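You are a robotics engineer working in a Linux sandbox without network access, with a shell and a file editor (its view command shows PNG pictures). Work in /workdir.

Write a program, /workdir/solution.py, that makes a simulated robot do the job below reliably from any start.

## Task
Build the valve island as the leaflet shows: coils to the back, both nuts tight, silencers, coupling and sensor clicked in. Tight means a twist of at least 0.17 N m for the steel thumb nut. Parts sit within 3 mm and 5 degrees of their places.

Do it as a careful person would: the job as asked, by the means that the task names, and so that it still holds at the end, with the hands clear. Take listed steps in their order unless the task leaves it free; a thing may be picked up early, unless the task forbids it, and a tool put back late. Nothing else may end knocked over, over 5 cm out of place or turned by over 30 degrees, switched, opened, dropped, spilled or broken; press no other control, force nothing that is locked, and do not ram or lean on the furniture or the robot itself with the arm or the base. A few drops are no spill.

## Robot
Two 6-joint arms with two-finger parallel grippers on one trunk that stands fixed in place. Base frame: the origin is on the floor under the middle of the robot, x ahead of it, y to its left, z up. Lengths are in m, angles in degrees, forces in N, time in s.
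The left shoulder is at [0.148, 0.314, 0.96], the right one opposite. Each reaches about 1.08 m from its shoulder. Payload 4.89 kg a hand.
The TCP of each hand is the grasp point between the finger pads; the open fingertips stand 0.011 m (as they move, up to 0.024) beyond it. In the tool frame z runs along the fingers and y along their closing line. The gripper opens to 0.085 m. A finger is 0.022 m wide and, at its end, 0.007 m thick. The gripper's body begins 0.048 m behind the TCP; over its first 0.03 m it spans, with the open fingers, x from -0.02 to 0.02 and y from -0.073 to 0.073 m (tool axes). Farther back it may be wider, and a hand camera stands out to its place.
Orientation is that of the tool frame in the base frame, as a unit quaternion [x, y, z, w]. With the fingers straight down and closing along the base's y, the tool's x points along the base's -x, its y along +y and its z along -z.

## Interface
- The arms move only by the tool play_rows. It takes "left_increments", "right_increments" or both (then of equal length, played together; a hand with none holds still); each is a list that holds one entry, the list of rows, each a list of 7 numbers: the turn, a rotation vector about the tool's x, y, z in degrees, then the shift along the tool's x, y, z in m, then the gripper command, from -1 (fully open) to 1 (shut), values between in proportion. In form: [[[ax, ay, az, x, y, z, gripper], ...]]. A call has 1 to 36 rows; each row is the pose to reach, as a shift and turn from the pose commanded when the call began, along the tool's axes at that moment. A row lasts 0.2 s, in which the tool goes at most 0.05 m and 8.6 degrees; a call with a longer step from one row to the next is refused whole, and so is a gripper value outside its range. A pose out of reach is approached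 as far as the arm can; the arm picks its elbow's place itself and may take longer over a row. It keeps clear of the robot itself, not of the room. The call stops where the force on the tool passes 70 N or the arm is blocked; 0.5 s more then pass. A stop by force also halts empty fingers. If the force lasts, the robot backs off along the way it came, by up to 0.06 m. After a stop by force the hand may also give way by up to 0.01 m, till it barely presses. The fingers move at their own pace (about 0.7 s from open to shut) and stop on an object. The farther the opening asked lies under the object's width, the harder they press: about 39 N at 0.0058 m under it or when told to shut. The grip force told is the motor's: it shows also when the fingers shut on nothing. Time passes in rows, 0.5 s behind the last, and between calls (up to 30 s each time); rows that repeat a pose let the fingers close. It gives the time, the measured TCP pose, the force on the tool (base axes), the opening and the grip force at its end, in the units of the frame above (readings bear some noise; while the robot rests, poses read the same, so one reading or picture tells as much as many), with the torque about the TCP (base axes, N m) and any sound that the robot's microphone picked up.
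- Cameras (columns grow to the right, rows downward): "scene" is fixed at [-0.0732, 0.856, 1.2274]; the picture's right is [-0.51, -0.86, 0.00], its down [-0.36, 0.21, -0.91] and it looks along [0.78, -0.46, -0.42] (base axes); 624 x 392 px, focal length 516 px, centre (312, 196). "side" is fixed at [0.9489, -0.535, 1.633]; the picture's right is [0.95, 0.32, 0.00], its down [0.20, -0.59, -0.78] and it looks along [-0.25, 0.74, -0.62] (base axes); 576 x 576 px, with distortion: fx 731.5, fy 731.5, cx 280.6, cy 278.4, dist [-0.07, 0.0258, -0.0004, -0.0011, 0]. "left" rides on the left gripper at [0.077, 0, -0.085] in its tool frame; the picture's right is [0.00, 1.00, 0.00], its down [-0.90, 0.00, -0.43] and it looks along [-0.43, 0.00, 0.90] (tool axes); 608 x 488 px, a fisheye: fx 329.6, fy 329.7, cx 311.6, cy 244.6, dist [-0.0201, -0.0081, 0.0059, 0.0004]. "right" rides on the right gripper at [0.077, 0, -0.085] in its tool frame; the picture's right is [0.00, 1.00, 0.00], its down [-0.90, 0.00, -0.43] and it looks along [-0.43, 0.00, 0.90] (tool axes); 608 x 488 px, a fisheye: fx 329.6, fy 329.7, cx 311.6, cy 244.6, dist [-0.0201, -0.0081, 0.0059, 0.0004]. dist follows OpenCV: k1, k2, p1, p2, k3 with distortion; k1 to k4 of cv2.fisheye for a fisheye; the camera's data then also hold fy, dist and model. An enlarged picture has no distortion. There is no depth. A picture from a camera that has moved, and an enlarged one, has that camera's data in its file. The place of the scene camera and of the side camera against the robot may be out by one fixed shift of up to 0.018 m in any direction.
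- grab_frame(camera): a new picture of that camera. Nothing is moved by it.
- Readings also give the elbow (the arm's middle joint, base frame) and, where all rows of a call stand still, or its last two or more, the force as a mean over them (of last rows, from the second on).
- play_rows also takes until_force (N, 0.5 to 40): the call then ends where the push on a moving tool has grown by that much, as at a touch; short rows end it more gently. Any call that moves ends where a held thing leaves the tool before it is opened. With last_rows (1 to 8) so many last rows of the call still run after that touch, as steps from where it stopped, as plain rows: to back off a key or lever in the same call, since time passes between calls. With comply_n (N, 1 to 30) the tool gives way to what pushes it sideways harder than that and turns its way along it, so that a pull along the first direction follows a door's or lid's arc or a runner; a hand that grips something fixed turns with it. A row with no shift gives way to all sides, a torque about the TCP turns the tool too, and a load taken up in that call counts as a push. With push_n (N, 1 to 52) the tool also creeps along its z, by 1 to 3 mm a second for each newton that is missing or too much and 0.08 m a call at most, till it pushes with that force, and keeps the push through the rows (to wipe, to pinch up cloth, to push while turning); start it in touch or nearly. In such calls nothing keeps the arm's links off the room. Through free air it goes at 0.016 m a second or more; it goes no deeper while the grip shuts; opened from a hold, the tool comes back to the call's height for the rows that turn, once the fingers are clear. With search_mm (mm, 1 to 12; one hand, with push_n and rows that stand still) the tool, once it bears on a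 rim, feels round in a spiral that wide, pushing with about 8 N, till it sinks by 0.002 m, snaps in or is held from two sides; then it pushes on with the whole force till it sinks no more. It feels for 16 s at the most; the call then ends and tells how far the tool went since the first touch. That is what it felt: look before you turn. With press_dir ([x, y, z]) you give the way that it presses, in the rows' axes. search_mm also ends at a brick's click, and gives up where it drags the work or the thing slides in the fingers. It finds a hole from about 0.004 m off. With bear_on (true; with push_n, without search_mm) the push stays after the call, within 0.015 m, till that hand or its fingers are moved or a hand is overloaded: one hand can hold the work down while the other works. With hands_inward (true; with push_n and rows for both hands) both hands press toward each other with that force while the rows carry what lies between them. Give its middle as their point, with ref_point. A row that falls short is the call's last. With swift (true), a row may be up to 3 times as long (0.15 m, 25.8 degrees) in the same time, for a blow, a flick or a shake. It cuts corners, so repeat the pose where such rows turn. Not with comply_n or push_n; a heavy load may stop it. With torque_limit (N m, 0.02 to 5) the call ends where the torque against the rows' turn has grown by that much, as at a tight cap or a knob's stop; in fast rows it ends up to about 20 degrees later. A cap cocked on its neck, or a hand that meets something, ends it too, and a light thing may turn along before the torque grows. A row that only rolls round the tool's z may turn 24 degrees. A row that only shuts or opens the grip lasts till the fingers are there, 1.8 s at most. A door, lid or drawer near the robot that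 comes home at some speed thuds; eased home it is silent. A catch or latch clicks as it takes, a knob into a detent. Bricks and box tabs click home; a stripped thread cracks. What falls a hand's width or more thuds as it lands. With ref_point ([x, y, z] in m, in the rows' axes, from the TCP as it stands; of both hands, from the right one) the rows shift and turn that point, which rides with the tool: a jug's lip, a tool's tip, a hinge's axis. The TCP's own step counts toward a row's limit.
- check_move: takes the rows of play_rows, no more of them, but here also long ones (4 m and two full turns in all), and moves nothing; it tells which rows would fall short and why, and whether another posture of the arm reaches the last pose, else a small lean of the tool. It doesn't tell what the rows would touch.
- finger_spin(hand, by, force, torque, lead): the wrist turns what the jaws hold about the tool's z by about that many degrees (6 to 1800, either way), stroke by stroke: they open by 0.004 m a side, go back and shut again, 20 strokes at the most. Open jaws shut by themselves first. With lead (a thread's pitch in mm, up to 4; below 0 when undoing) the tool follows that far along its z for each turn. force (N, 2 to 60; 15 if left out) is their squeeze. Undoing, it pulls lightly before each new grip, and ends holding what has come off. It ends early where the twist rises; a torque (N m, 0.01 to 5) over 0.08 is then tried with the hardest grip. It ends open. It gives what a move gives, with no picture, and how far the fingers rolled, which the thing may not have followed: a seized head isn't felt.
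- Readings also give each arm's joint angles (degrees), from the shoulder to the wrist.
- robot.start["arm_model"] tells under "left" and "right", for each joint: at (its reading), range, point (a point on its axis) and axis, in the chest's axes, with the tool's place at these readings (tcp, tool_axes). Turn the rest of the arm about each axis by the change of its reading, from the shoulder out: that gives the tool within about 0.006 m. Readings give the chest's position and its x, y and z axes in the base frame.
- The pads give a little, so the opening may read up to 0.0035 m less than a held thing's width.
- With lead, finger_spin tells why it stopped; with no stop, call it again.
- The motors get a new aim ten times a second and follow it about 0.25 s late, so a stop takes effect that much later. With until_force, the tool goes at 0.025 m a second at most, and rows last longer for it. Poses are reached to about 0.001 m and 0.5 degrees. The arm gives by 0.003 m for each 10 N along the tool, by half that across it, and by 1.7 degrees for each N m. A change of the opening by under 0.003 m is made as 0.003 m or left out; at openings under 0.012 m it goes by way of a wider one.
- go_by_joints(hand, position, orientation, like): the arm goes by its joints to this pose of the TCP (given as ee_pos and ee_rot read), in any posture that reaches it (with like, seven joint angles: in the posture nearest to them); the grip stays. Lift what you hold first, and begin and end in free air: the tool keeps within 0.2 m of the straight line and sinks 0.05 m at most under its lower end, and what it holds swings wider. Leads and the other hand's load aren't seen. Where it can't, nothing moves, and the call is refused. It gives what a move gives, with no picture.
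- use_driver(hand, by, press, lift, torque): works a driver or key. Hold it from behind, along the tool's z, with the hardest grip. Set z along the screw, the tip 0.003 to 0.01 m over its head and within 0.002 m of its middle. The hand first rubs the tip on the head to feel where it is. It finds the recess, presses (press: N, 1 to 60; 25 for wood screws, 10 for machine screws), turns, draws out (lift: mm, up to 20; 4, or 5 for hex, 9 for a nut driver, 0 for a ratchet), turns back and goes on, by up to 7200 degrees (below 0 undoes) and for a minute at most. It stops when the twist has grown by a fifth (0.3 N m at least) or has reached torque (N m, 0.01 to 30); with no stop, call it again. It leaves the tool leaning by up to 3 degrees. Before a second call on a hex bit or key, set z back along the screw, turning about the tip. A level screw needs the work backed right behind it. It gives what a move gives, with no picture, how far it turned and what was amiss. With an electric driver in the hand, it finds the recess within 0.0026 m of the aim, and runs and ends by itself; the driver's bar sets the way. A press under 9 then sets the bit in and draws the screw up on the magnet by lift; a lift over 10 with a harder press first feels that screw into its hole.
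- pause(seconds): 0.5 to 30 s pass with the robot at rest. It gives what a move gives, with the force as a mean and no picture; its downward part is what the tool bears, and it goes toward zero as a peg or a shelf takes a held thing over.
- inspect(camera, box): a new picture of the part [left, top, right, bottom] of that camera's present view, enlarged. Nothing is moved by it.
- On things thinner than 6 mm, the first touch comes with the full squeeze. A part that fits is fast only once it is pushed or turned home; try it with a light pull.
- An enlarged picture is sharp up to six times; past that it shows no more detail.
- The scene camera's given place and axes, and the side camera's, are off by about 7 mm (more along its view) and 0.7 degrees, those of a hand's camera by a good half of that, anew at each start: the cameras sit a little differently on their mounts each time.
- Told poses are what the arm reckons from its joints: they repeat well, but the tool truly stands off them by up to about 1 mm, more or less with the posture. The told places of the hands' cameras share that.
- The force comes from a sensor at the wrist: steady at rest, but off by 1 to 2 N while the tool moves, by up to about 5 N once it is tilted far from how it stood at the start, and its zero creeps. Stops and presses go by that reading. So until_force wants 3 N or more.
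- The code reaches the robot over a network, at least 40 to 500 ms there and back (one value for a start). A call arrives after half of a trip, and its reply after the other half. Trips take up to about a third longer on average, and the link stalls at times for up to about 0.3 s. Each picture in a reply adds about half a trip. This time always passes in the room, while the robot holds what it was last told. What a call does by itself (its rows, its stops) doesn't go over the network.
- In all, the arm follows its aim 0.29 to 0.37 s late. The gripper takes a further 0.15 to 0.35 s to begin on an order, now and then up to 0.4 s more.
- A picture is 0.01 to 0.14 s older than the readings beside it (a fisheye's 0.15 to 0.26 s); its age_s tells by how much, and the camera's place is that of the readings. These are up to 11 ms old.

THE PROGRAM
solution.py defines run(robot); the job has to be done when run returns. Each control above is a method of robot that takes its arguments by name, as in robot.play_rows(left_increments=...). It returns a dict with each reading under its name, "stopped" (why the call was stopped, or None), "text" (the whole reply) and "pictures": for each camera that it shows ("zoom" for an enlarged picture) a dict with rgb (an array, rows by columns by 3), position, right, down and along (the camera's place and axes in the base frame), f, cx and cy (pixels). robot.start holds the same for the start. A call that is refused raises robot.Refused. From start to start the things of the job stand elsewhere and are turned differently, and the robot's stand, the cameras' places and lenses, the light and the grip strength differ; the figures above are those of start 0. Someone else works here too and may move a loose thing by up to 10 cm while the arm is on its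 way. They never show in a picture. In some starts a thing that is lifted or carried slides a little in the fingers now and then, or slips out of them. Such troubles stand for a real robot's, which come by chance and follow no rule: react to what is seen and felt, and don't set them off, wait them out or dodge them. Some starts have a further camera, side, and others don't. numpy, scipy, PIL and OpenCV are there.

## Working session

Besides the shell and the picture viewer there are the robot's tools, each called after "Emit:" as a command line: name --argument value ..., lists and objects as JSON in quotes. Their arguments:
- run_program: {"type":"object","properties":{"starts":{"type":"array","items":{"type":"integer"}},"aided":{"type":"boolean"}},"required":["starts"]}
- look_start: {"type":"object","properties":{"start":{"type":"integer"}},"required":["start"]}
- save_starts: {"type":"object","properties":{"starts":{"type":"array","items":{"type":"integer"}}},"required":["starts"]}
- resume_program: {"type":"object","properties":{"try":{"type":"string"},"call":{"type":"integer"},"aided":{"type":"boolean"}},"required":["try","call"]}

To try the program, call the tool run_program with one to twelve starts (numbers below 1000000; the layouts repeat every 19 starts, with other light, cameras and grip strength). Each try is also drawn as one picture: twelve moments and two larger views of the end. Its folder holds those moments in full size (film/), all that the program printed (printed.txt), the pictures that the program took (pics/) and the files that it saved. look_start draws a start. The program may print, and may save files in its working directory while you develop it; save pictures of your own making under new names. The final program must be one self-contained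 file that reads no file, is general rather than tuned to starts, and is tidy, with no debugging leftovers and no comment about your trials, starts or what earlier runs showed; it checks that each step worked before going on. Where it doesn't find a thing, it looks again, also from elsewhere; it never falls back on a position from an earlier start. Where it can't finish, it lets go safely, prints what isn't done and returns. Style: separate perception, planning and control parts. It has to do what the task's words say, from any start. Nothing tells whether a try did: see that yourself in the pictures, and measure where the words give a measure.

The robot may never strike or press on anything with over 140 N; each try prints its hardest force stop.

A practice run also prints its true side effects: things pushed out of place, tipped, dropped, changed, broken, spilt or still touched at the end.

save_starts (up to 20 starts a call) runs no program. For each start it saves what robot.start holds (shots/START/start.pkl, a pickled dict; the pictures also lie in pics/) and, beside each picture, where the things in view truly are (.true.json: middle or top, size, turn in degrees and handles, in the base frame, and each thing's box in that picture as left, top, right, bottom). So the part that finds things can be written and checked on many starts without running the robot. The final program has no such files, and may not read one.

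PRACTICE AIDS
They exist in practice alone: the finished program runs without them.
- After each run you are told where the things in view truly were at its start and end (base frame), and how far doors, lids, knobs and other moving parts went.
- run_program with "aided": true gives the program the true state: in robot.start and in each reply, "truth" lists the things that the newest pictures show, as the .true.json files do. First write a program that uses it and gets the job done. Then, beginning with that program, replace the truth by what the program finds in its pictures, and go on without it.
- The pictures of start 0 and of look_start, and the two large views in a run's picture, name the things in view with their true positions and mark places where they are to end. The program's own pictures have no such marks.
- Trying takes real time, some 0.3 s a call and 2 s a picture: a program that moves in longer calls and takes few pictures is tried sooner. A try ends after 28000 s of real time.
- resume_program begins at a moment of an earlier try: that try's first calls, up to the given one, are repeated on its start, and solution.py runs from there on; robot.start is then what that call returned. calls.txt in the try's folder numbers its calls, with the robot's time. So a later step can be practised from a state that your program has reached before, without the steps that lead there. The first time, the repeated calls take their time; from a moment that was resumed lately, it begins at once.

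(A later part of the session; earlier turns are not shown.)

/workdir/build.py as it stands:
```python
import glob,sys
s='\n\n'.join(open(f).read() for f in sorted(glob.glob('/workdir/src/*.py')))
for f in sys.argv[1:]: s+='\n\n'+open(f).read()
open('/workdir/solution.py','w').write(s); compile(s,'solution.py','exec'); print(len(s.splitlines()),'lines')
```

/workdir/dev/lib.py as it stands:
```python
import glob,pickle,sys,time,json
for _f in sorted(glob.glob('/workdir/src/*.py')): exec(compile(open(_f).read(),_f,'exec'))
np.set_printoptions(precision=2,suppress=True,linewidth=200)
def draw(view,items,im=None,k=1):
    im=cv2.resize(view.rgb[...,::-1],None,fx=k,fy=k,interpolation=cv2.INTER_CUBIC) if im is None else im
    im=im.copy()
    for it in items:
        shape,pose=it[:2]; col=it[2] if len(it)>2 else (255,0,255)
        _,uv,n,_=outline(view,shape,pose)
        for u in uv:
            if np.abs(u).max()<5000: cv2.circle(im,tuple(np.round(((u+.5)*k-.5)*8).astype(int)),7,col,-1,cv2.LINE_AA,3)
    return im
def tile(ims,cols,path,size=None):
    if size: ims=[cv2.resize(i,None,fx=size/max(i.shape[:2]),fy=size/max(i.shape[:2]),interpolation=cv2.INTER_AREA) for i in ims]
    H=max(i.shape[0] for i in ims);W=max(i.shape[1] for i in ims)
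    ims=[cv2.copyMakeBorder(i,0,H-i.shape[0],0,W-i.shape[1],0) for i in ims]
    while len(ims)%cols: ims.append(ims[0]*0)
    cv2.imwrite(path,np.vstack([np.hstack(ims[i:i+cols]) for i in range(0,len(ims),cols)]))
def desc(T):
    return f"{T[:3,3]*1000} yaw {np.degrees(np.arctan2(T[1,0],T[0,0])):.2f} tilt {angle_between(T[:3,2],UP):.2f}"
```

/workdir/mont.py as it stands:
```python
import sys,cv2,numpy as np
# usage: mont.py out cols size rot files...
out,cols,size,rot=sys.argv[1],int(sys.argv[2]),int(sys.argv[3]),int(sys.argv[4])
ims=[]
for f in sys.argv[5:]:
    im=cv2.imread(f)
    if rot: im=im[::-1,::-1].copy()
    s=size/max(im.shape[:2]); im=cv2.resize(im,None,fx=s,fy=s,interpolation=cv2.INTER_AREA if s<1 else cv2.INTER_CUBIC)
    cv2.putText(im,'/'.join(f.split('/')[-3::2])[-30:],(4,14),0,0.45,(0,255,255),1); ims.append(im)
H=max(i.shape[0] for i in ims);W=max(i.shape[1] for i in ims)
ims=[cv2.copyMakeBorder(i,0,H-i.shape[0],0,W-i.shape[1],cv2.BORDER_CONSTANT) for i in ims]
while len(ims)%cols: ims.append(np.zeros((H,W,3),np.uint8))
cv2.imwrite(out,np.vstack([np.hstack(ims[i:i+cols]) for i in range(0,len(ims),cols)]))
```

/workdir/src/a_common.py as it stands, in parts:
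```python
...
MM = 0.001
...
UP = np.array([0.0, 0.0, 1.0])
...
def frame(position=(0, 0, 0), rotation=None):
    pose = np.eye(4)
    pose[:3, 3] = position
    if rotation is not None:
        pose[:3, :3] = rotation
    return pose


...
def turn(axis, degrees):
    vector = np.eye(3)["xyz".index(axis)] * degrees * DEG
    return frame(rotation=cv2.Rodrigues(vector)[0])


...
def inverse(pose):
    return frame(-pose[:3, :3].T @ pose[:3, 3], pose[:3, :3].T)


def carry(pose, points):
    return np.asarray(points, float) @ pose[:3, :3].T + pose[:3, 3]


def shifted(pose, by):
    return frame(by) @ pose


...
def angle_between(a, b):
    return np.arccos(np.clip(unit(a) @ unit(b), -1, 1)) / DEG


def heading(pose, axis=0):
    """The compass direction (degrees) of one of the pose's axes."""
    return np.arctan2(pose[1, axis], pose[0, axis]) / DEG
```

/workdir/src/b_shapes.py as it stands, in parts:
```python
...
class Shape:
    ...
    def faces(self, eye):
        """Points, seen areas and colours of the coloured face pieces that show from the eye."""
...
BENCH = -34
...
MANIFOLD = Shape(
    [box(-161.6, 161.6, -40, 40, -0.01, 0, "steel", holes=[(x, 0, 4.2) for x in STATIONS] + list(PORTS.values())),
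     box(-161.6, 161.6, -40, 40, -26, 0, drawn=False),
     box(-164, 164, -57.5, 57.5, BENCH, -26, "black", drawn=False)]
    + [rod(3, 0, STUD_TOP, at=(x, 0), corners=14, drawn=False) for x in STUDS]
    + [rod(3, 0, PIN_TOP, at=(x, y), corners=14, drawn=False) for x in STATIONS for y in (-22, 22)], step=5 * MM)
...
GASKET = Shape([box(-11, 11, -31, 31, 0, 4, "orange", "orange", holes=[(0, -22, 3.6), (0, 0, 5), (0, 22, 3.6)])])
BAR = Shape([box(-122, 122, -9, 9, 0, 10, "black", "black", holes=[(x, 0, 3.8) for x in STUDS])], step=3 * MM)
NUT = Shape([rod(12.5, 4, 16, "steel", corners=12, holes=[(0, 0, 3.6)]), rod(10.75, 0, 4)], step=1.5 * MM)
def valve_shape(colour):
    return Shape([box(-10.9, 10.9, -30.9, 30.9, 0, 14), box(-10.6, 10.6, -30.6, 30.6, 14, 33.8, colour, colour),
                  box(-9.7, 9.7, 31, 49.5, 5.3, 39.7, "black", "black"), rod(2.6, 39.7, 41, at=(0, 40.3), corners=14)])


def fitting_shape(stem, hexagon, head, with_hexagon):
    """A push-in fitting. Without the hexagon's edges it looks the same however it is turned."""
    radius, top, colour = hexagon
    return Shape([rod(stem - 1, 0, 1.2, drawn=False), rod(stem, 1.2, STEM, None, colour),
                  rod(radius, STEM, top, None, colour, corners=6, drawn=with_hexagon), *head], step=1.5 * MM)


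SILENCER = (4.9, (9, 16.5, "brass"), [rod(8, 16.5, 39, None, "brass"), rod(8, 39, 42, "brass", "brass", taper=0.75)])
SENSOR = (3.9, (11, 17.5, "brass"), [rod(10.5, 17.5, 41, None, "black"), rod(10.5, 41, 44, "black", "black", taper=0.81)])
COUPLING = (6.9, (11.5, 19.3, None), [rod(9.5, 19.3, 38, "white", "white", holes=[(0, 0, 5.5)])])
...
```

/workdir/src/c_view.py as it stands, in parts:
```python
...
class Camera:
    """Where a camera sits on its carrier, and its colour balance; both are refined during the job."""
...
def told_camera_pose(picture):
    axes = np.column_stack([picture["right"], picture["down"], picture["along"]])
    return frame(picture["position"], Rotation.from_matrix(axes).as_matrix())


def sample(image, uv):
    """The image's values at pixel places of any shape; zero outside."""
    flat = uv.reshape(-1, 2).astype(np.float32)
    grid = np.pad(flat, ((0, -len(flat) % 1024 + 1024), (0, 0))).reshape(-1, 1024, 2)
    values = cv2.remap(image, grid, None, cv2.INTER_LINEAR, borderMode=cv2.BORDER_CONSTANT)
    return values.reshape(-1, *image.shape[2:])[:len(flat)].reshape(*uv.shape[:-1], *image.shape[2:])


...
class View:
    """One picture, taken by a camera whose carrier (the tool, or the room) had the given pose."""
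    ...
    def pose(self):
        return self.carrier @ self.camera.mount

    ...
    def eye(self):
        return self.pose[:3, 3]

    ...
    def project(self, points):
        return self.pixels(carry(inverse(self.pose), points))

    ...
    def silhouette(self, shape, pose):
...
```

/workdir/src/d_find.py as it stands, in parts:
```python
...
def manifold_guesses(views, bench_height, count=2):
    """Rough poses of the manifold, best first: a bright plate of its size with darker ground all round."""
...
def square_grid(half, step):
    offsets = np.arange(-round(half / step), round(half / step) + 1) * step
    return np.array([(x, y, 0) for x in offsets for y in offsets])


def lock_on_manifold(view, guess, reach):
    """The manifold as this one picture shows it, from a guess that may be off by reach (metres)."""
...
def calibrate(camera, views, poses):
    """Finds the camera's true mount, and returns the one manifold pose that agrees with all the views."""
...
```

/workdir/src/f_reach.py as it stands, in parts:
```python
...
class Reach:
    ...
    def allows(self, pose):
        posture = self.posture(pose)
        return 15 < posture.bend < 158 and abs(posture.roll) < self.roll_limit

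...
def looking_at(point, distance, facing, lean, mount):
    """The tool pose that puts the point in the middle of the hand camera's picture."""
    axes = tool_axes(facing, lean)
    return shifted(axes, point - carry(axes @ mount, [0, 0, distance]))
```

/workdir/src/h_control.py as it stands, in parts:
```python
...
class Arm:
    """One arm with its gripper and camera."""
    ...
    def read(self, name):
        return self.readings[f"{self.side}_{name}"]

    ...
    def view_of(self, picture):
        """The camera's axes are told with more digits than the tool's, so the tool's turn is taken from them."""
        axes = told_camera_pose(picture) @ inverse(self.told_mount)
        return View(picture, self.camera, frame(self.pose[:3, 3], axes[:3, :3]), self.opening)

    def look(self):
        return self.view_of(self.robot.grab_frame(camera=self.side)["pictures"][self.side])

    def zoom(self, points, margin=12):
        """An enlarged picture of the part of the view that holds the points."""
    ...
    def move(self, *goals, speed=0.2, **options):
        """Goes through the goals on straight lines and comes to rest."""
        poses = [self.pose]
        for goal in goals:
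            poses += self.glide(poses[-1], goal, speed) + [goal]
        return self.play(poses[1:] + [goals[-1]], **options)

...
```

View /tmp/a.png

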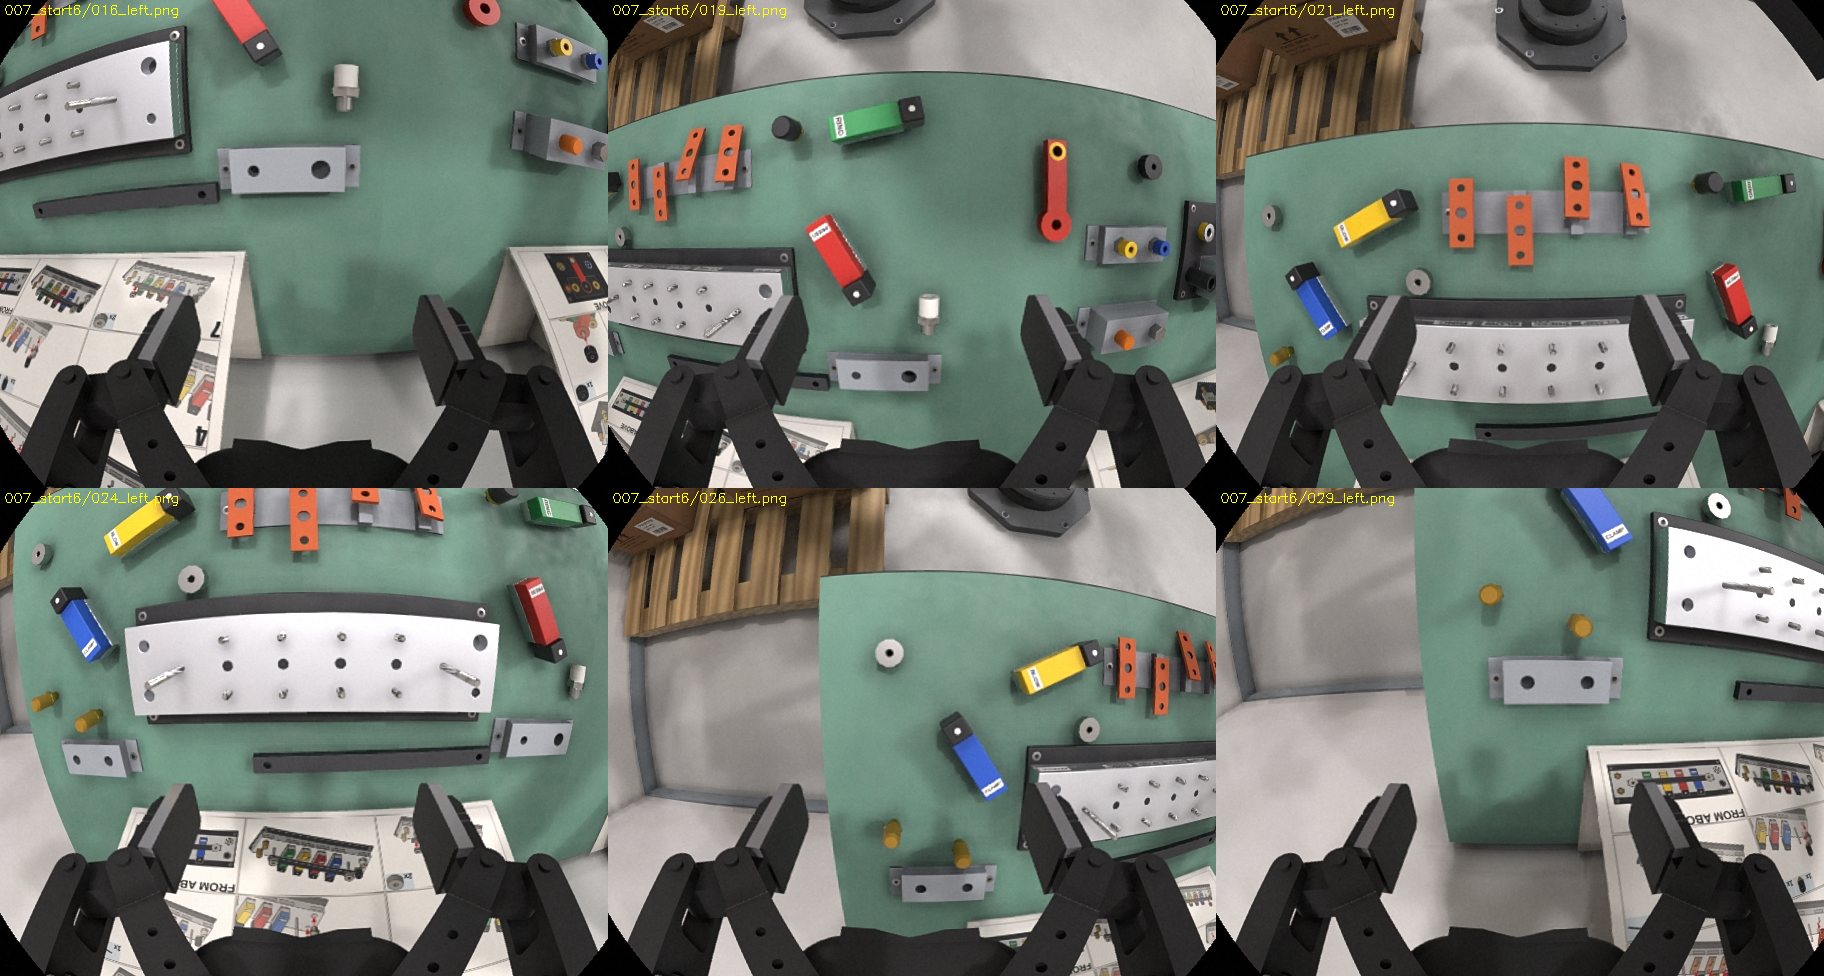

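```bash
cd /workdir && cat > dev/log.py <<'E'
import pickle as _pk, time as _time, sys as _sys, traceback as _tb
LOG=[]; _TXT=[]
def dbg(*a):
    s=' '.join(str(x) for x in a); _TXT.append(s)
    if globals().get('ECHO'): print('  |',s)
def desc(T):
    return f"{np.round(T[:3,3]*1000,1)} yaw {heading(T):.1f} tilt {angle_between(T[:3,2],UP):.1f}"
def _strip(r):
    r=dict(r); r['pictures']={n:{k:(x if k!='rgb' else int(np.asarray(x,np.int64).sum())) for k,x in p.items()} for n,p in (r.get('pictures') or {}).items()}
    return r
class Recorder:
    def __init__(s,robot):
        s._r=robot; s.start=robot.start; s.Refused=robot.Refused; LOG.append(('start',{},_strip(robot.start))); s.truth=robot.start.get('truth')
    def __getattr__(s,name):
        f=getattr(s._r,name)
        def call(**k):
            try: r=f(**k)
            except s.Refused as e:
                LOG.append((name,k,str(e))); dbg('REFUSED',name,e); raise
            LOG.append((name,k,_strip(r)))
            if r.get('truth'): s.truth=r['truth']
            if r.get('stopped') or 'sound' in r or name not in('play_rows','inspect','grab_frame'):
                dbg(f'   #{len(LOG)-1}',name,{a:b for a,b in k.items() if 'incr' not in a},'->',r.get('stopped'),{a:b for a,b in r.items() if a not in('stopped','text','pictures','truth') and not a.startswith(('right_','chest','left_joint','left_elbow','left_ee_rot'))})
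            return r
        return call
_real_run=run
def run(robot):
    np.set_printoptions(precision=2,suppress=True,linewidth=200)
    try: _real_run(Recorder(robot))
    finally:
        if not globals().get('REPLAY'):
            _pk.dump(LOG,open('log.pkl','wb')); open('dbg.txt','w').write('\n'.join(_TXT)+'\n')
E
cat > dev/r1.py <<'E'
def run(robot):
    arm=Arm(robot,'left'); other=Arm(robot,'right')
    views=[]
    for n,p in robot.start['pictures'].items():
        views.append({'left':arm,'right':other}[n].view_of(p) if n in('left','right') else View(p,Camera(told_camera_pose(p)),np.eye(4)))
    M=manifold_guesses(views,0.72)[0]
    other.move(frame([0.42,-0.14,1.14],other.pose[:3,:3]))
    V=[];P=[]
    for i,(f,l,d) in enumerate(((0,0,.31),(-90,-15,.3),(0,-25,.24),(90,-15,.3),(0,22,.29))):
        arm.move(looking_at(M[:3,3],d,heading(M,1)+f,l,arm.camera.mount))
        v=arm.zoom(carry(M,MANIFOLD.solids[0].corners),margin=25)
        fit=lock_on_manifold(v,M,30*MM if i==0 else 20*MM); dbg(desc(fit.pose),round(fit.support,2),v.f)
        V.append(v);P.append(fit.pose)
        if i==0: M=frame(fit.pose[:3,3])@turn('z',heading(fit.pose))
    M=calibrate(arm.camera,V,P); print('M',desc(M))
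    S=[]
    for x,y,l in ((-300,-70,-15),(-290,170,0),(-100,120,0),(100,120,0),(290,170,0),(300,-70,-15),(100,-90,-20),(-100,-90,-20)):
        for dl in range(0,40,5):
            T=looking_at(carry(M,np.array([x,y,BENCH])*MM),0.31,heading(M,1),l+dl,arm.camera.mount)
            if arm.reach.allows(T): break
        arm.move(T); S.append(arm.look())
    _pk.dump(dict(M=M,mount=arm.camera.mount,views=[(v.picture,v.carrier,v.opening) for v in V+S],truth=robot.truth),open('survey.pkl','wb'))
E
python3 build.py dev/r1.py dev/log.py; python3 -c "
import pickle;s=pickle.load(open('shots/0/start.pkl','rb'));print(s['arm_model']['left']['range'],s['arm_model']['left']['at'])"
```

```text
840 lines
[[-170.0, 170.0], [-95.0, 112.0], [0.0, 0.0], [2.0, 164.0], [-66.0, 273.0], [-170.0, 170.0], [-175.0, 175.0]] [-39.78, -22.51, 0.0, 115.16, 92.63, 90.0, -39.8]
```

Emit:
run_program --starts '[190,192,193,195,197,198,200,201,202,203]'

```text
start 190: the program ran to its end; ended at 44 s after 27 calls; force stops 0; side effects: none; picture: runs/008_start190/film.png
truly, at the start (base frame, m): valve gasket middle [0.491, 0.506, 0.722], turned -45.0 degrees; blue valve middle [0.843, 0.302, 0.74], turned 175.0 degrees; valve gasket middle [0.569, 0.454, 0.735], turned -49.0 degrees; red valve middle [0.436, 0.638, 0.74], turned -144.0 degrees; valve gasket middle [0.588, 0.402, 0.736], turned -40.0 degrees; yellow valve middle [0.763, 0.242, 0.74], turned 104.0 degrees; valve gasket middle [0.646, 0.351, 0.724], turned -46.0 degrees; green valve middle [0.524, 0.658, 0.74], turned 12.0 degrees; hold down bar middle [0.725, 0.627, 0.725], turned -41.0 degrees; steel thumb nut middle [0.722, 0.291, 0.728], turned 180.0 degrees; steel thumb nut middle [0.832, 0.184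, 0.728], turned -105.0 degrees; exhaust silencer middle [0.643, 0.276, 0.741], turned 118.0 degrees; exhaust silencer middle [0.679, 0.312, 0.741], turned 111.0 degrees; supply coupling middle [0.638, 0.438, 0.739], turned 138.0 degrees; pressure sensor middle [0.613, 0.799, 0.742], turned -134.0 degrees; clamp arm middle [0.308, 0.725, 0.727], turned -45.0 degrees
truly, at the end (base frame, m): valve gasket middle [0.491, 0.506, 0.722], turned -45.0 degrees; blue valve middle [0.843, 0.302, 0.74], turned 175.0 degrees; valve gasket middle [0.569, 0.454, 0.735], turned -49.0 degrees; red valve middle [0.436, 0.638, 0.74], turned -144.0 degrees; valve gasket middle [0.588, 0.402, 0.736], turned -40.0 degrees; yellow valve middle [0.763, 0.242, 0.74], turned 104.0 degrees; valve gasket middle [0.646, 0.351, 0.724], turned -46.0 degrees; green valve middle [0.524, 0.658, 0.74], turned 12.0 degrees; hold down bar middle [0.725, 0.627, 0.725], turned -41.0 degrees; steel thumb nut middle [0.722, 0.291, 0.728], turned 180.0 degrees; steel thumb nut middle [0.832, 0.184, 0.728], turned -105.0 degrees; exhaust silencer middle [0.643, 0.276, 0.741], turned 118.0 degrees; exhaust silencer middle [0.679, 0.312, 0.741], turned 111.0 degrees; supply coupling middle [0.638, 0.438, 0.739], turned 138.0 degrees; pressure sensor middle [0.613, 0.799, 0.742], turned -134.0 degrees; leaflet middle [0.834, 0.676, 0.863], turned -45.0 degrees
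M [684.8 508.  753.8] yaw -45.0 tilt 0.0

start 192: the program ran to its end; ended at 45 s after 27 calls; force stops 0; side effects: none; picture: runs/008_start192/film.png
truly, at the start (base frame, m): valve gasket middle [0.511, 0.508, 0.724], turned -57.0 degrees; blue valve middle [0.783, 0.267, 0.74], turned 140.0 degrees; valve gasket middle [0.545, 0.437, 0.736], turned -38.0 degrees; red valve middle [0.378, 0.594, 0.74], turned -128.0 degrees; valve gasket middle [0.594, 0.411, 0.736], turned -51.0 degrees; yellow valve middle [0.687, 0.311, 0.74], turned 156.0 degrees; valve gasket middle [0.618, 0.332, 0.724], turned -63.0 degrees; green valve middle [0.444, 0.638, 0.74], turned 167.0 degrees; hold down bar middle [0.731, 0.59, 0.725], turned -40.0 degrees; steel thumb nut middle [0.777, 0.189, 0.728], turned 62.0 degrees; steel thumb nut middle [1.013, 0.51, 0.728], turned 4.0 degrees; exhaust silencer middle [0.908, 0.274, 0.741], turned -20.0 degrees; exhaust silencer middle [0.706, 0.386, 0.741], turned 142.0 degrees; supply coupling middle [0.436, 0.786, 0.739], turned 123.0 degrees; pressure sensor middle [0.546, 0.804, 0.742], turned -138.0 degrees; clamp arm middle [0.308, 0.725, 0.727], turned -45.0 degrees
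truly, at the end (base frame, m): valve gasket middle [0.511, 0.508, 0.724], turned -57.0 degrees; blue valve middle [0.783, 0.267, 0.74], turned 140.0 degrees; valve gasket middle [0.545, 0.437, 0.736], turned -38.0 degrees; red valve middle [0.378, 0.594, 0.74], turned -128.0 degrees; valve gasket middle [0.594, 0.411, 0.736], turned -51.0 degrees; yellow valve middle [0.687, 0.311, 0.74], turned 156.0 degrees; valve gasket middle [0.618, 0.332, 0.724], turned -63.0 degrees; green valve middle [0.444, 0.638, 0.74], turned 167.0 degrees; hold down bar middle [0.731, 0.59, 0.725], turned -40.0 degrees; steel thumb nut middle [0.777, 0.189, 0.728], turned 62.0 degrees; steel thumb nut middle [1.013, 0.51, 0.728], turned 4.0 degrees; exhaust silencer middle [0.908, 0.274, 0.741], turned -20.0 degrees; exhaust silencer middle [0.706, 0.386, 0.741], turned 142.0 degrees; supply coupling middle [0.436, 0.786, 0.739], turned 123.0 degrees; pressure sensor middle [0.546, 0.804, 0.742], turned -138.0 degrees; leaflet middle [0.827, 0.681, 0.863], turned -44.0 degrees
M [684.3 507.9 753.8] yaw -45.1 tilt 0.0

start 193: the program ran to its end; ended at 44 s after 27 calls; force stops 0; side effects: none; picture: runs/008_start193/film.png
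truly, at the start (base frame, m): valve gasket middle [0.494, 0.533, 0.722], turned -51.0 degrees; blue valve middle [0.874, 0.302, 0.74], turned 121.0 degrees; valve gasket middle [0.529, 0.464, 0.725], turned -48.0 degrees; red valve middle [0.477, 0.627, 0.74], turned -114.0 degrees; valve gasket middle [0.586, 0.431, 0.725], turned -44.0 degrees; yellow valve middle [0.717, 0.292, 0.74], turned 84.0 degrees; valve gasket middle [0.626, 0.368, 0.736], turned -45.0 degrees; green valve middle [0.553, 0.346, 0.74], turned 56.0 degrees; hold down bar middle [0.762, 0.585, 0.725], turned -45.0 degrees; steel thumb nut middle [0.693, 0.389, 0.728], turned -98.0 degrees; steel thumb nut middle [0.623, 0.291, 0.728], turned 76.0 degrees; exhaust silencer middle [0.775, 0.239, 0.741], turned 108.0 degrees; exhaust silencer middle [0.846, 0.203, 0.741], turned 127.0 degrees; supply coupling middle [0.401, 0.527, 0.739], turned -103.0 degrees; pressure sensor middle [0.822, 0.466, 0.742], turned 14.0 degrees; clamp arm middle [0.308, 0.725, 0.727], turned -45.0 degrees
truly, at the end (base frame, m): valve gasket middle [0.494, 0.533, 0.722], turned -51.0 degrees; blue valve middle [0.874, 0.302, 0.74], turned 121.0 degrees; valve gasket middle [0.529, 0.464, 0.725], turned -48.0 degrees; red valve middle [0.477, 0.627, 0.74], turned -114.0 degrees; valve gasket middle [0.586, 0.431, 0.725], turned -44.0 degrees; yellow valve middle [0.717, 0.292, 0.74], turned 84.0 degrees; valve gasket middle [0.626, 0.368, 0.736], turned -45.0 degrees; green valve middle [0.553, 0.346, 0.74], turned 56.0 degrees; hold down bar middle [0.762, 0.585, 0.725], turned -45.0 degrees; steel thumb nut middle [0.693, 0.389, 0.728], turned -98.0 degrees; steel thumb nut middle [0.623, 0.291, 0.728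], turned 76.0 degrees; exhaust silencer middle [0.775, 0.239, 0.741], turned 108.0 degrees; exhaust silencer middle [0.846, 0.203, 0.741], turned 127.0 degrees; supply coupling middle [0.401, 0.527, 0.739], turned -103.0 degrees; pressure sensor middle [0.822, 0.466, 0.742], turned 14.0 degrees; leaflet middle [0.802, 0.704, 0.863], turned -43.0 degrees
M [684.2 507.  753. ] yaw -45.1 tilt 0.0

start 195: the program ran to its end; ended at 51 s after 27 calls; force stops 0; side effects: none; picture: runs/008_start195/film.png
truly, at the start (base frame, m): valve gasket middle [0.453, 0.441, 0.724], turned -48.0 degrees; blue valve middle [0.717, 0.143, 0.74], turned 112.0 degrees; valve gasket middle [0.482, 0.371, 0.736], turned -45.0 degrees; red valve middle [0.346, 0.565, 0.74], turned -50.0 degrees; valve gasket middle [0.521, 0.333, 0.736], turned -39.0 degrees; yellow valve middle [0.628, 0.323, 0.74], turned 44.0 degrees; valve gasket middle [0.576, 0.28, 0.724], turned -40.0 degrees; green valve middle [0.391, 0.474, 0.74], turned -82.0 degrees; hold down bar middle [0.707, 0.485, 0.725], turned 142.0 degrees; steel thumb nut middle [0.873, 0.46, 0.728], turned 65.0 degrees; steel thumb nut middle [0.741, 0.243, 0.728], turned -112.0 degrees; exhaust silencer middle [0.759, 0.341, 0.741], turned 85.0 degrees; exhaust silencer middle [0.832, 0.191, 0.741], turned 172.0 degrees; supply coupling middle [0.447, 0.548, 0.739], turned 146.0 degrees; pressure sensor middle [0.516, 0.598, 0.742], turned 32.0 degrees; clamp arm middle [0.237, 0.654, 0.727], turned -45.0 degrees
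truly, at the end (base frame, m): valve gasket middle [0.453, 0.441, 0.724], turned -48.0 degrees; blue valve middle [0.717, 0.143, 0.74], turned 112.0 degrees; valve gasket middle [0.482, 0.371, 0.736], turned -45.0 degrees; red valve middle [0.346, 0.565, 0.74], turned -50.0 degrees; valve gasket middle [0.521, 0.333, 0.736], turned -39.0 degrees; yellow valve middle [0.628, 0.323, 0.74], turned 44.0 degrees; valve gasket middle [0.576, 0.28, 0.724], turned -40.0 degrees; green valve middle [0.391, 0.474, 0.74], turned -82.0 degrees; hold down bar middle [0.707, 0.485, 0.725], turned 142.0 degrees; steel thumb nut middle [0.873, 0.46, 0.728], turned 65.0 degrees; steel thumb nut middle [0.741, 0.243, 0.728], turned -112.0 degrees; exhaust silencer middle [0.759, 0.341, 0.741], turned 85.0 degrees; exhaust silencer middle [0.832, 0.191, 0.741], turned 172.0 degrees; supply coupling middle [0.447, 0.548, 0.739], turned 146.0 degrees; pressure sensor middle [0.516, 0.598, 0.742], turned 32.0 degrees; leaflet middle [0.717, 0.656, 0.863], turned -44.0 degrees
M [613.5 436.5 753.9] yaw -44.9 tilt 0.0

start 197: the program ran to its end; ended at 45 s after 27 calls; force stops 0; side effects: none; picture: runs/008_start197/film.png
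truly, at the start (base frame, m): valve gasket middle [0.44, 0.443, 0.724], turned -37.0 degrees; blue valve middle [0.953, 0.379, 0.74], turned 105.0 degrees; valve gasket middle [0.489, 0.379, 0.736], turned -40.0 degrees; red valve middle [0.414, 0.509, 0.74], turned 91.0 degrees; valve gasket middle [0.519, 0.334, 0.736], turned -45.0 degrees; yellow valve middle [0.743, 0.198, 0.74], turned 143.0 degrees; valve gasket middle [0.608, 0.292, 0.722], turned -44.0 degrees; green valve middle [0.398, 0.622, 0.74], turned 145.0 degrees; hold down bar middle [0.697, 0.482, 0.725], turned -47.0 degrees; steel thumb nut middle [0.83, 0.22, 0.728], turned 55.0 degrees; steel thumb nut middle [0.635, 0.239, 0.728], turned 141.0 degrees; exhaust silencer middle [0.606, 0.514, 0.749], turned -167.0 degrees; exhaust silencer middle [0.633, 0.177, 0.741], turned -10.0 degrees; supply coupling middle [0.521, 0.589, 0.739], turned 143.0 degrees; pressure sensor middle [0.55, 0.411, 0.742], turned -138.0 degrees; leaflet middle [0.734, 0.63, 0.863], turned -43.0 degrees
truly, at the end (base frame, m): valve gasket middle [0.44, 0.443, 0.724], turned -37.0 degrees; blue valve middle [0.953, 0.379, 0.74], turned 105.0 degrees; valve gasket middle [0.489, 0.379, 0.736], turned -40.0 degrees; red valve middle [0.414, 0.509, 0.74], turned 91.0 degrees; valve gasket middle [0.519, 0.334, 0.736], turned -45.0 degrees; yellow valve middle [0.743, 0.198, 0.74], turned 143.0 degrees; valve gasket middle [0.608, 0.292, 0.722], turned -44.0 degrees; green valve middle [0.398, 0.622, 0.74], turned 145.0 degrees; hold down bar middle [0.697, 0.482, 0.725], turned -47.0 degrees; steel thumb nut middle [0.83, 0.22, 0.728], turned 55.0 degrees; steel thumb nut middle [0.635, 0.239, 0.728], turned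 141.0 degrees; exhaust silencer middle [0.606, 0.514, 0.749], turned -167.0 degrees; exhaust silencer middle [0.633, 0.177, 0.741], turned -10.0 degrees; supply coupling middle [0.521, 0.589, 0.739], turned 143.0 degrees; pressure sensor middle [0.55, 0.411, 0.742], turned -138.0 degrees; leaflet middle [0.734, 0.63, 0.863], turned -43.0 degrees
M [614.  436.8 753.7] yaw -45.1 tilt 0.0

start 198: the program ran to its end; ended at 52 s after 27 calls; force stops 0; side effects: none; picture: runs/008_start198/film.png
truly, at the start (base frame, m): valve gasket middle [0.485, 0.473, 0.725], turned -47.0 degrees; blue valve middle [0.725, 0.293, 0.74], turned 115.0 degrees; valve gasket middle [0.553, 0.441, 0.736], turned -45.0 degrees; red valve middle [0.417, 0.562, 0.74], turned -140.0 degrees; valve gasket middle [0.57, 0.391, 0.734], turned -52.0 degrees; yellow valve middle [0.83, 0.339, 0.74], turned 34.0 degrees; valve gasket middle [0.655, 0.323, 0.722], turned -20.0 degrees; green valve middle [0.467, 0.744, 0.74], turned -140.0 degrees; hold down bar middle [0.568, 0.512, 0.725], turned -50.0 degrees; steel thumb nut middle [0.835, 0.246, 0.728], turned -63.0 degrees; steel thumb nut middle [0.935, 0.309, 0.728], turned -79.0 degrees; exhaust silencer middle [0.985, 0.454, 0.741], turned -161.0 degrees; exhaust silencer middle [0.788, 0.15, 0.741], turned -136.0 degrees; supply coupling middle [0.555, 0.665, 0.739], turned -23.0 degrees; pressure sensor middle [0.404, 0.647, 0.742], turned -36.0 degrees; clamp arm middle [0.308, 0.725, 0.727], turned -45.0 degrees
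truly, at the end (base frame, m): valve gasket middle [0.485, 0.473, 0.725], turned -47.0 degrees; blue valve middle [0.725, 0.293, 0.74], turned 115.0 degrees; valve gasket middle [0.553, 0.441, 0.736], turned -45.0 degrees; red valve middle [0.417, 0.562, 0.74], turned -140.0 degrees; valve gasket middle [0.57, 0.391, 0.734], turned -52.0 degrees; yellow valve middle [0.83, 0.339, 0.74], turned 34.0 degrees; valve gasket middle [0.655, 0.323, 0.722], turned -20.0 degrees; green valve middle [0.467, 0.744, 0.74], turned -140.0 degrees; hold down bar middle [0.568, 0.512, 0.725], turned -50.0 degrees; steel thumb nut middle [0.835, 0.246, 0.728], turned -63.0 degrees; steel thumb nut middle [0.935, 0.309, 0.728], turned -79.0 degrees; exhaust silencer middle [0.985, 0.454, 0.741], turned -161.0 degrees; exhaust silencer middle [0.788, 0.15, 0.741], turned -136.0 degrees; supply coupling middle [0.555, 0.665, 0.739], turned -23.0 degrees; pressure sensor middle [0.404, 0.647, 0.742], turned -36.0 degrees; leaflet middle [0.822, 0.65, 0.863], turned -44.0 degrees
M [684.6 507.4 753.5] yaw -45.0 tilt 0.0

start 200: the program ran to its end; ended at 44 s after 27 calls; force stops 0; side effects: none; picture: runs/008_start200/film.png
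truly, at the start (base frame, m): valve gasket middle [0.51, 0.505, 0.725], turned -54.0 degrees; blue valve middle [0.682, 0.329, 0.74], turned 161.0 degrees; valve gasket middle [0.542, 0.462, 0.725], turned -41.0 degrees; red valve middle [0.436, 0.617, 0.74], turned 167.0 degrees; valve gasket middle [0.59, 0.405, 0.736], turned -45.0 degrees; yellow valve middle [0.84, 0.368, 0.74], turned -141.0 degrees; valve gasket middle [0.625, 0.368, 0.736], turned -50.0 degrees; green valve middle [0.337, 0.656, 0.74], turned -85.0 degrees; hold down bar middle [0.724, 0.597, 0.725], turned -38.0 degrees; steel thumb nut middle [0.82, 0.323, 0.728], turned 52.0 degrees; steel thumb nut middle [0.974, 0.324, 0.728], turned 22.0 degrees; exhaust silencer middle [0.852, 0.217, 0.741], turned -49.0 degrees; exhaust silencer middle [0.866, 0.291, 0.741], turned -139.0 degrees; supply coupling middle [0.421, 0.501, 0.739], turned -35.0 degrees; pressure sensor middle [0.461, 0.55, 0.742], turned 92.0 degrees; leaflet middle [0.808, 0.698, 0.863], turned -42.0 degrees
truly, at the end (base frame, m): valve gasket middle [0.51, 0.505, 0.725], turned -54.0 degrees; blue valve middle [0.682, 0.329, 0.74], turned 161.0 degrees; valve gasket middle [0.542, 0.462, 0.725], turned -41.0 degrees; red valve middle [0.436, 0.617, 0.74], turned 167.0 degrees; valve gasket middle [0.59, 0.405, 0.736], turned -45.0 degrees; yellow valve middle [0.84, 0.368, 0.74], turned -141.0 degrees; valve gasket middle [0.625, 0.368, 0.736], turned -50.0 degrees; green valve middle [0.337, 0.656, 0.74], turned -85.0 degrees; hold down bar middle [0.724, 0.597, 0.725], turned -38.0 degrees; steel thumb nut middle [0.82, 0.323, 0.728], turned 52.0 degrees; steel thumb nut middle [0.974, 0.324, 0.728], turned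 22.0 degrees; exhaust silencer middle [0.852, 0.217, 0.741], turned -49.0 degrees; exhaust silencer middle [0.866, 0.291, 0.741], turned -139.0 degrees; supply coupling middle [0.421, 0.501, 0.739], turned -35.0 degrees; pressure sensor middle [0.461, 0.55, 0.742], turned 92.0 degrees; leaflet middle [0.808, 0.698, 0.863], turned -42.0 degrees
M [684.8 507.9 753.9] yaw -45.2 tilt 0.0

start 201: the program ran to its end; ended at 49 s after 27 calls; force stops 0; side effects: none; picture: runs/008_start201/film.png
truly, at the start (base frame, m): valve gasket middle [0.468, 0.508, 0.722], turned -42.0 degrees; blue valve middle [0.824, 0.224, 0.74], turned 80.0 degrees; valve gasket middle [0.531, 0.423, 0.733], turned -50.0 degrees; red valve middle [0.446, 0.741, 0.74], turned -147.0 degrees; valve gasket middle [0.516, 0.48, 0.736], turned -46.0 degrees; yellow valve middle [0.728, 0.342, 0.74], turned 60.0 degrees; valve gasket middle [0.597, 0.385, 0.725], turned -45.0 degrees; green valve middle [0.427, 0.588, 0.74], turned -98.0 degrees; hold down bar middle [0.756, 0.585, 0.725], turned -47.0 degrees; steel thumb nut middle [0.905, 0.316, 0.728], turned 117.0 degrees; steel thumb nut middle [0.831, 0.382, 0.728], turned 140.0 degrees; exhaust silencer middle [0.627, 0.458, 0.741], turned 136.0 degrees; exhaust silencer middle [0.652, 0.301, 0.741], turned -7.0 degrees; supply coupling middle [0.545, 0.671, 0.739], turned -21.0 degrees; pressure sensor middle [0.48, 0.819, 0.742], turned -99.0 degrees; yellow air fitting middle [0.292, 0.815, 0.743], turned -45.0 degrees
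truly, at the end (base frame, m): valve gasket middle [0.468, 0.508, 0.722], turned -42.0 degrees; blue valve middle [0.824, 0.224, 0.74], turned 80.0 degrees; valve gasket middle [0.531, 0.423, 0.733], turned -50.0 degrees; red valve middle [0.446, 0.741, 0.74], turned -147.0 degrees; valve gasket middle [0.516, 0.48, 0.736], turned -46.0 degrees; yellow valve middle [0.728, 0.342, 0.74], turned 60.0 degrees; valve gasket middle [0.597, 0.385, 0.725], turned -45.0 degrees; green valve middle [0.427, 0.588, 0.74], turned -98.0 degrees; hold down bar middle [0.756, 0.585, 0.725], turned -47.0 degrees; steel thumb nut middle [0.905, 0.316, 0.728], turned 117.0 degrees; steel thumb nut middle [0.831, 0.382, 0.728], turned 140.0 degrees; exhaust silencer middle [0.627, 0.458, 0.741], turned 136.0 degrees; exhaust silencer middle [0.652, 0.301, 0.741], turned -7.0 degrees; supply coupling middle [0.545, 0.671, 0.739], turned -21.0 degrees; pressure sensor middle [0.48, 0.819, 0.742], turned -99.0 degrees; leaflet middle [0.802, 0.699, 0.863], turned -42.0 degrees
M [684.5 508.2 753.5] yaw -45.2 tilt 0.0

start 202: the program ran to its end; ended at 50 s after 27 calls; force stops 0; side effects: none; picture: runs/008_start202/film.png
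truly, at the start (base frame, m): valve gasket middle [0.5, 0.451, 0.732], turned -35.0 degrees; blue valve middle [0.753, 0.31, 0.74], turned -145.0 degrees; valve gasket middle [0.553, 0.441, 0.736], turned -45.0 degrees; red valve middle [0.418, 0.594, 0.74], turned -68.0 degrees; valve gasket middle [0.576, 0.38, 0.733], turned -36.0 degrees; yellow valve middle [0.699, 0.248, 0.74], turned 22.0 degrees; valve gasket middle [0.665, 0.35, 0.722], turned -57.0 degrees; green valve middle [0.493, 0.659, 0.74], turned 45.0 degrees; hold down bar middle [0.698, 0.611, 0.725], turned -49.0 degrees; steel thumb nut middle [0.867, 0.384, 0.728], turned 117.0 degrees; steel thumb nut middle [0.829, 0.239, 0.728], turned 82.0 degrees; exhaust silencer middle [0.931, 0.293, 0.741], turned 146.0 degrees; exhaust silencer middle [0.825, 0.336, 0.741], turned 120.0 degrees; supply coupling middle [0.382, 0.715, 0.739], turned -21.0 degrees; pressure sensor middle [0.414, 0.764, 0.742], turned 177.0 degrees; clamp arm middle [0.308, 0.725, 0.727], turned -45.0 degrees
truly, at the end (base frame, m): valve gasket middle [0.5, 0.451, 0.732], turned -35.0 degrees; blue valve middle [0.753, 0.31, 0.74], turned -145.0 degrees; valve gasket middle [0.553, 0.441, 0.736], turned -45.0 degrees; red valve middle [0.418, 0.594, 0.74], turned -68.0 degrees; valve gasket middle [0.576, 0.38, 0.733], turned -36.0 degrees; yellow valve middle [0.699, 0.248, 0.74], turned 22.0 degrees; valve gasket middle [0.665, 0.35, 0.722], turned -57.0 degrees; green valve middle [0.493, 0.659, 0.74], turned 45.0 degrees; hold down bar middle [0.698, 0.611, 0.725], turned -49.0 degrees; steel thumb nut middle [0.867, 0.384, 0.728], turned 117.0 degrees; steel thumb nut middle [0.829, 0.239, 0.728], turned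 82.0 degrees; exhaust silencer middle [0.931, 0.293, 0.741], turned 146.0 degrees; exhaust silencer middle [0.825, 0.336, 0.741], turned 120.0 degrees; supply coupling middle [0.382, 0.715, 0.739], turned -21.0 degrees; pressure sensor middle [0.414, 0.764, 0.742], turned 177.0 degrees; leaflet middle [0.826, 0.683, 0.863], turned -42.0 degrees
M [684.9 508.5 754. ] yaw -45.3 tilt 0.0

start 203: the program ran to its end; ended at 51 s after 27 calls; force stops 0; side effects: none; picture: runs/008_start203/film.png
truly, at the start (base frame, m): valve gasket middle [0.512, 0.472, 0.736], turned -52.0 degrees; blue valve middle [0.767, 0.317, 0.74], turned -125.0 degrees; valve gasket middle [0.549, 0.435, 0.736], turned -40.0 degrees; red valve middle [0.469, 0.578, 0.74], turned -113.0 degrees; valve gasket middle [0.592, 0.408, 0.736], turned -43.0 degrees; yellow valve middle [0.996, 0.447, 0.74], turned 145.0 degrees; valve gasket middle [0.658, 0.333, 0.722], turned -47.0 degrees; green valve middle [0.475, 0.677, 0.74], turned -126.0 degrees; hold down bar middle [0.741, 0.581, 0.725], turned 145.0 degrees; steel thumb nut middle [0.861, 0.352, 0.728], turned -34.0 degrees; steel thumb nut middle [0.877, 0.226, 0.728], turned -96.0 degrees; exhaust silencer middle [0.855, 0.47, 0.741], turned -62.0 degrees; exhaust silencer middle [0.842, 0.412, 0.741], turned 148.0 degrees; supply coupling middle [0.597, 0.811, 0.739], turned -157.0 degrees; pressure sensor middle [0.425, 0.735, 0.742], turned 85.0 degrees
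truly, at the end (base frame, m): valve gasket middle [0.512, 0.472, 0.736], turned -52.0 degrees; blue valve middle [0.767, 0.317, 0.74], turned -125.0 degrees; valve gasket middle [0.549, 0.435, 0.736], turned -40.0 degrees; red valve middle [0.469, 0.578, 0.74], turned -113.0 degrees; valve gasket middle [0.592, 0.408, 0.736], turned -43.0 degrees; yellow valve middle [0.996, 0.447, 0.74], turned 145.0 degrees; valve gasket middle [0.658, 0.333, 0.722], turned -47.0 degrees; green valve middle [0.475, 0.677, 0.74], turned -126.0 degrees; hold down bar middle [0.741, 0.581, 0.725], turned 145.0 degrees; steel thumb nut middle [0.861, 0.352, 0.728], turned -34.0 degrees; steel thumb nut middle [0.877, 0.226, 0.728], turned -96.0 degrees; exhaust silencer middle [0.855, 0.47, 0.741], turned -62.0 degrees; exhaust silencer middle [0.842, 0.412, 0.741], turned 148.0 degrees; supply coupling middle [0.597, 0.811, 0.739], turned -157.0 degrees; pressure sensor middle [0.425, 0.735, 0.742], turned 85.0 degrees; leaflet middle [0.844, 0.667, 0.863], turned -45.0 degrees
M [684.4 508.1 753.5] yaw -45.0 tilt 0.0
```

```bash
cd /workdir && cat >> dev/lib.py <<'E'
def truth_of(start):
    out=[]
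    for f in sorted(glob.glob(f'/workdir/shots/{start%19}/**/*.true.json',recursive=True)):
        t=json.load(open(f)); t=t if isinstance(t,list) else t.get('things',t)
        for x in t:
            if not any(y['name']==x['name'] and np.allclose(y['centre'],x['centre'],atol=2e-3) for y in out): out.append(x)
    return out
def survey_of(d):
    s=pickle.load(open(d+'/survey.pkl','rb')); cam=Camera(s['mount'])
    return s['M'],cam,[View(p,cam,c,o) for p,c,o in s['views']],truth_of(int(d.split('start')[-1]))
E
cat > dev/col.py <<'E'
exec(open('/workdir/dev/lib.py').read())
SH={'valve gasket':(GASKET,0),'hold down bar':(BAR,0),'steel thumb nut':(NUT,0),'exhaust silencer':(fitting_shape(*SILENCER,False),0),'supply coupling':(fitting_shape(*COUPLING,False),0),'pressure sensor':(fitting_shape(*SENSOR,False),0)}
for c in('blue','red','yellow','green'): SH[c+' valve']=(valve_shape(c),0)
data={}
for d in sorted(glob.glob('runs/008*')):
    M,cam,V,T=survey_of(d)
    g=carry(M,square_grid(0.2,0.01)*[1.7,1,1]+[0,0,BENCH*MM])
    px=[]
    for v in V[5:]:
        uv=v.project(g); px.append(sample(v.colour,uv)[sample(v.clear,uv)>.99])
    bench=np.median(np.vstack(px),0)
    per=[np.median(p,0)[1] for p in px]
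    cam.gains=np.array([70,108,88])/bench
    for v in V: v.__dict__.pop('colour',None)
    print(d[-3:],bench,np.round(per))
    items=[('manifold',MANIFOLD,M)]
    for t in T:
        if t['name'] in SH and t['tilt']==0:
            sh=SH[t['name']][0]; R=turn('z',t['yaw']); items.append((t['name'],sh,shifted(R,np.array(t['centre'])-carry(R,sh.centre))))
    for name,sh,P in items:
        for v in V[5:]:
            pts,ar,names=sh.faces(carry(inverse(P),v.eye)); uv=v.project(carry(P,pts))
            sil=cv2.erode(v.silhouette(sh,P),np.ones((4,4))).astype(np.float32)
            ok=(sample(v.clear,uv)>.99)&(sample(sil,uv)>.99)
            ch=sample(np.dstack(v.chroma),uv)
            for n in set(names):
                k=ok&(names==n)
                if k.sum()>5: data.setdefault((str(n),name),[]).append(np.median(ch[k],0))
    for v in V[5:]:
        uv=v.project(g); ch=sample(np.dstack(v.chroma),uv)[sample(v.clear,uv)>.99]
        ch=ch[(ch[:,0]<-.2)&(ch[:,1]<-.05)&(ch[:,1]>-.4)]
        data.setdefault(('bench',''),[]).extend(ch[::10])
for k,x in sorted(data.items()):
    x=np.array(x); print(f'{k[0]:7}{k[1]:17}',len(x),*[np.percentile(x[:,i],[1,10,50,90,99]) for i in range(3)])
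E
python3 dev/col.py; python3 mont.py /tmp/a.png 5 380 0 $(for d in runs/008*; do ls $d/pics/*left.png | tail -1; done)
```

```text
190 [ 94.01 118.71 104.98] [127. 114. 120. 114. 117. 110. 126. 121.]
192 [ 87.61 115.94 108.86] [114. 104. 117. 127. 121. 123. 113. 106.]
193 [ 86.76 107.58  89.5 ] [105. 104. 110. 105.  98. 109. 119. 108.]
195 [ 82.72 106.09  94.9 ] [107. 101. 102. 111. 100. 113. 111. 106.]
197 [ 85.15 103.1   89.99] [108. 100.  93. 104. 104. 113. 108. 106.]
198 [ 92.13 113.32  98.93] [112. 116. 115. 115. 111. 117. 109. 105.]
200 [ 84.09 113.62 109.14] [116. 108. 119. 115. 111. 118. 111. 112.]
201 [ 97.61 127.1  116.71] [136. 127. 119. 120. 128. 127. 125. 142.]
202 [100.39 119.42 102.98] [109. 128. 128. 125. 117. 116. 123. 110.]
203 [ 98.23 122.34 109.78] [119. 129. 111. 123. 119. 116. 130. 137.]
bench                    4763 [-0.47 -0.45 -0.42 -0.29 -0.2 ] [-0.22 -0.21 -0.19 -0.13 -0.06] [-0.91 -0.29  0.04  0.22  0.4 ]
black  blue valve        39 [-0.33 -0.26 -0.23 -0.17 -0.17] [-0.12 -0.11 -0.08 -0.04  0.12] [-1.71 -1.22 -0.82 -0.54 -0.34]
black  green valve       40 [-0.29 -0.28 -0.24 -0.19 -0.16] [-0.17 -0.14 -0.12 -0.09 -0.07] [-1.53 -1.44 -0.89 -0.6  -0.37]
black  hold down bar     63 [-0.26 -0.2  -0.18 -0.17 -0.16] [-0.13 -0.08 -0.06 -0.05 -0.04] [-1.32 -0.83 -0.61 -0.51 -0.46]
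black  manifold          80 [-0.17 -0.16 -0.15 -0.14 -0.12] [-0.09 -0.08 -0.07 -0.06 -0.05] [-1.12 -1.01 -0.82 -0.58 -0.31]
black  pressure sensor   40 [-0.26 -0.23 -0.2  -0.16 -0.15] [-0.16 -0.12 -0.1  -0.08 -0.07] [-1.45 -1.29 -1.06 -0.83 -0.75]
black  red valve         41 [-0.28 -0.24 -0.2  -0.15  0.03] [-0.16 -0.14 -0.1  -0.08 -0.04] [-2.16 -1.42 -1.03 -0.59 -0.44]
black  yellow valve      45 [-0.26 -0.23 -0.2  -0.15 -0.04] [-0.57 -0.14 -0.11 -0.08 -0.03] [-2.1  -1.3  -0.93 -0.52 -0.4 ]
blue   blue valve        46 [-0.65 -0.63 -0.58 -0.49 -0.47] [0.35 0.42 0.51 0.57 0.59] [-0.38 -0.21  0.09  0.42  0.48]
brass  exhaust silencer  82 [-0.17 -0.08 -0.02  0.05  0.06] [-0.92 -0.89 -0.85 -0.72 -0.1 ] [-0.63 -0.52 -0.33 -0.03  0.4 ]
brass  pressure sensor   10 [-0.24 -0.22 -0.15 -0.09 -0.02] [-0.76 -0.76 -0.73 -0.63 -0.17] [-1.09 -1.07 -0.72 -0.51  0.04]
green  green valve       44 [-1.08 -1.05 -0.86 -0.72 -0.47] [-0.63 -0.62 -0.53 -0.43 -0.3 ] [-0.73 -0.62 -0.02  0.28  0.36]
orange valve gasket      125 [-0.01  0.41  0.44  0.46  0.47] [-0.47 -0.46 -0.45 -0.42 -0.01] [-2.55  0.01  0.25  0.34  0.38]
red    red valve         35 [0.4  0.57 0.75 0.89 0.92] [-0.2  -0.17 -0.14 -0.11 -0.11] [-0.46 -0.25  0.17  0.34  0.42]
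steel  manifold          80 [-0.2  -0.19 -0.18 -0.17 -0.17] [-0.09 -0.09 -0.08 -0.07 -0.07] [0.23 0.35 0.44 0.6  0.72]
steel  steel thumb nut   81 [-0.21 -0.18 -0.16 -0.15 -0.15] [-0.14 -0.13 -0.12 -0.11 -0.04] [-0.1   0.02  0.13  0.44  0.85]
white  supply coupling   44 [-0.22 -0.2  -0.19 -0.17 -0.12] [-0.16 -0.15 -0.13 -0.12 -0.11] [-1.25 -0.16  0.14  0.34  0.47]
yellow yellow valve      48 [-0.07 -0.03 -0.01  0.    0.01] [-1.44 -1.41 -1.23 -0.91 -0.07] [-2.39 -0.11  0.26  0.52  0.57]
```

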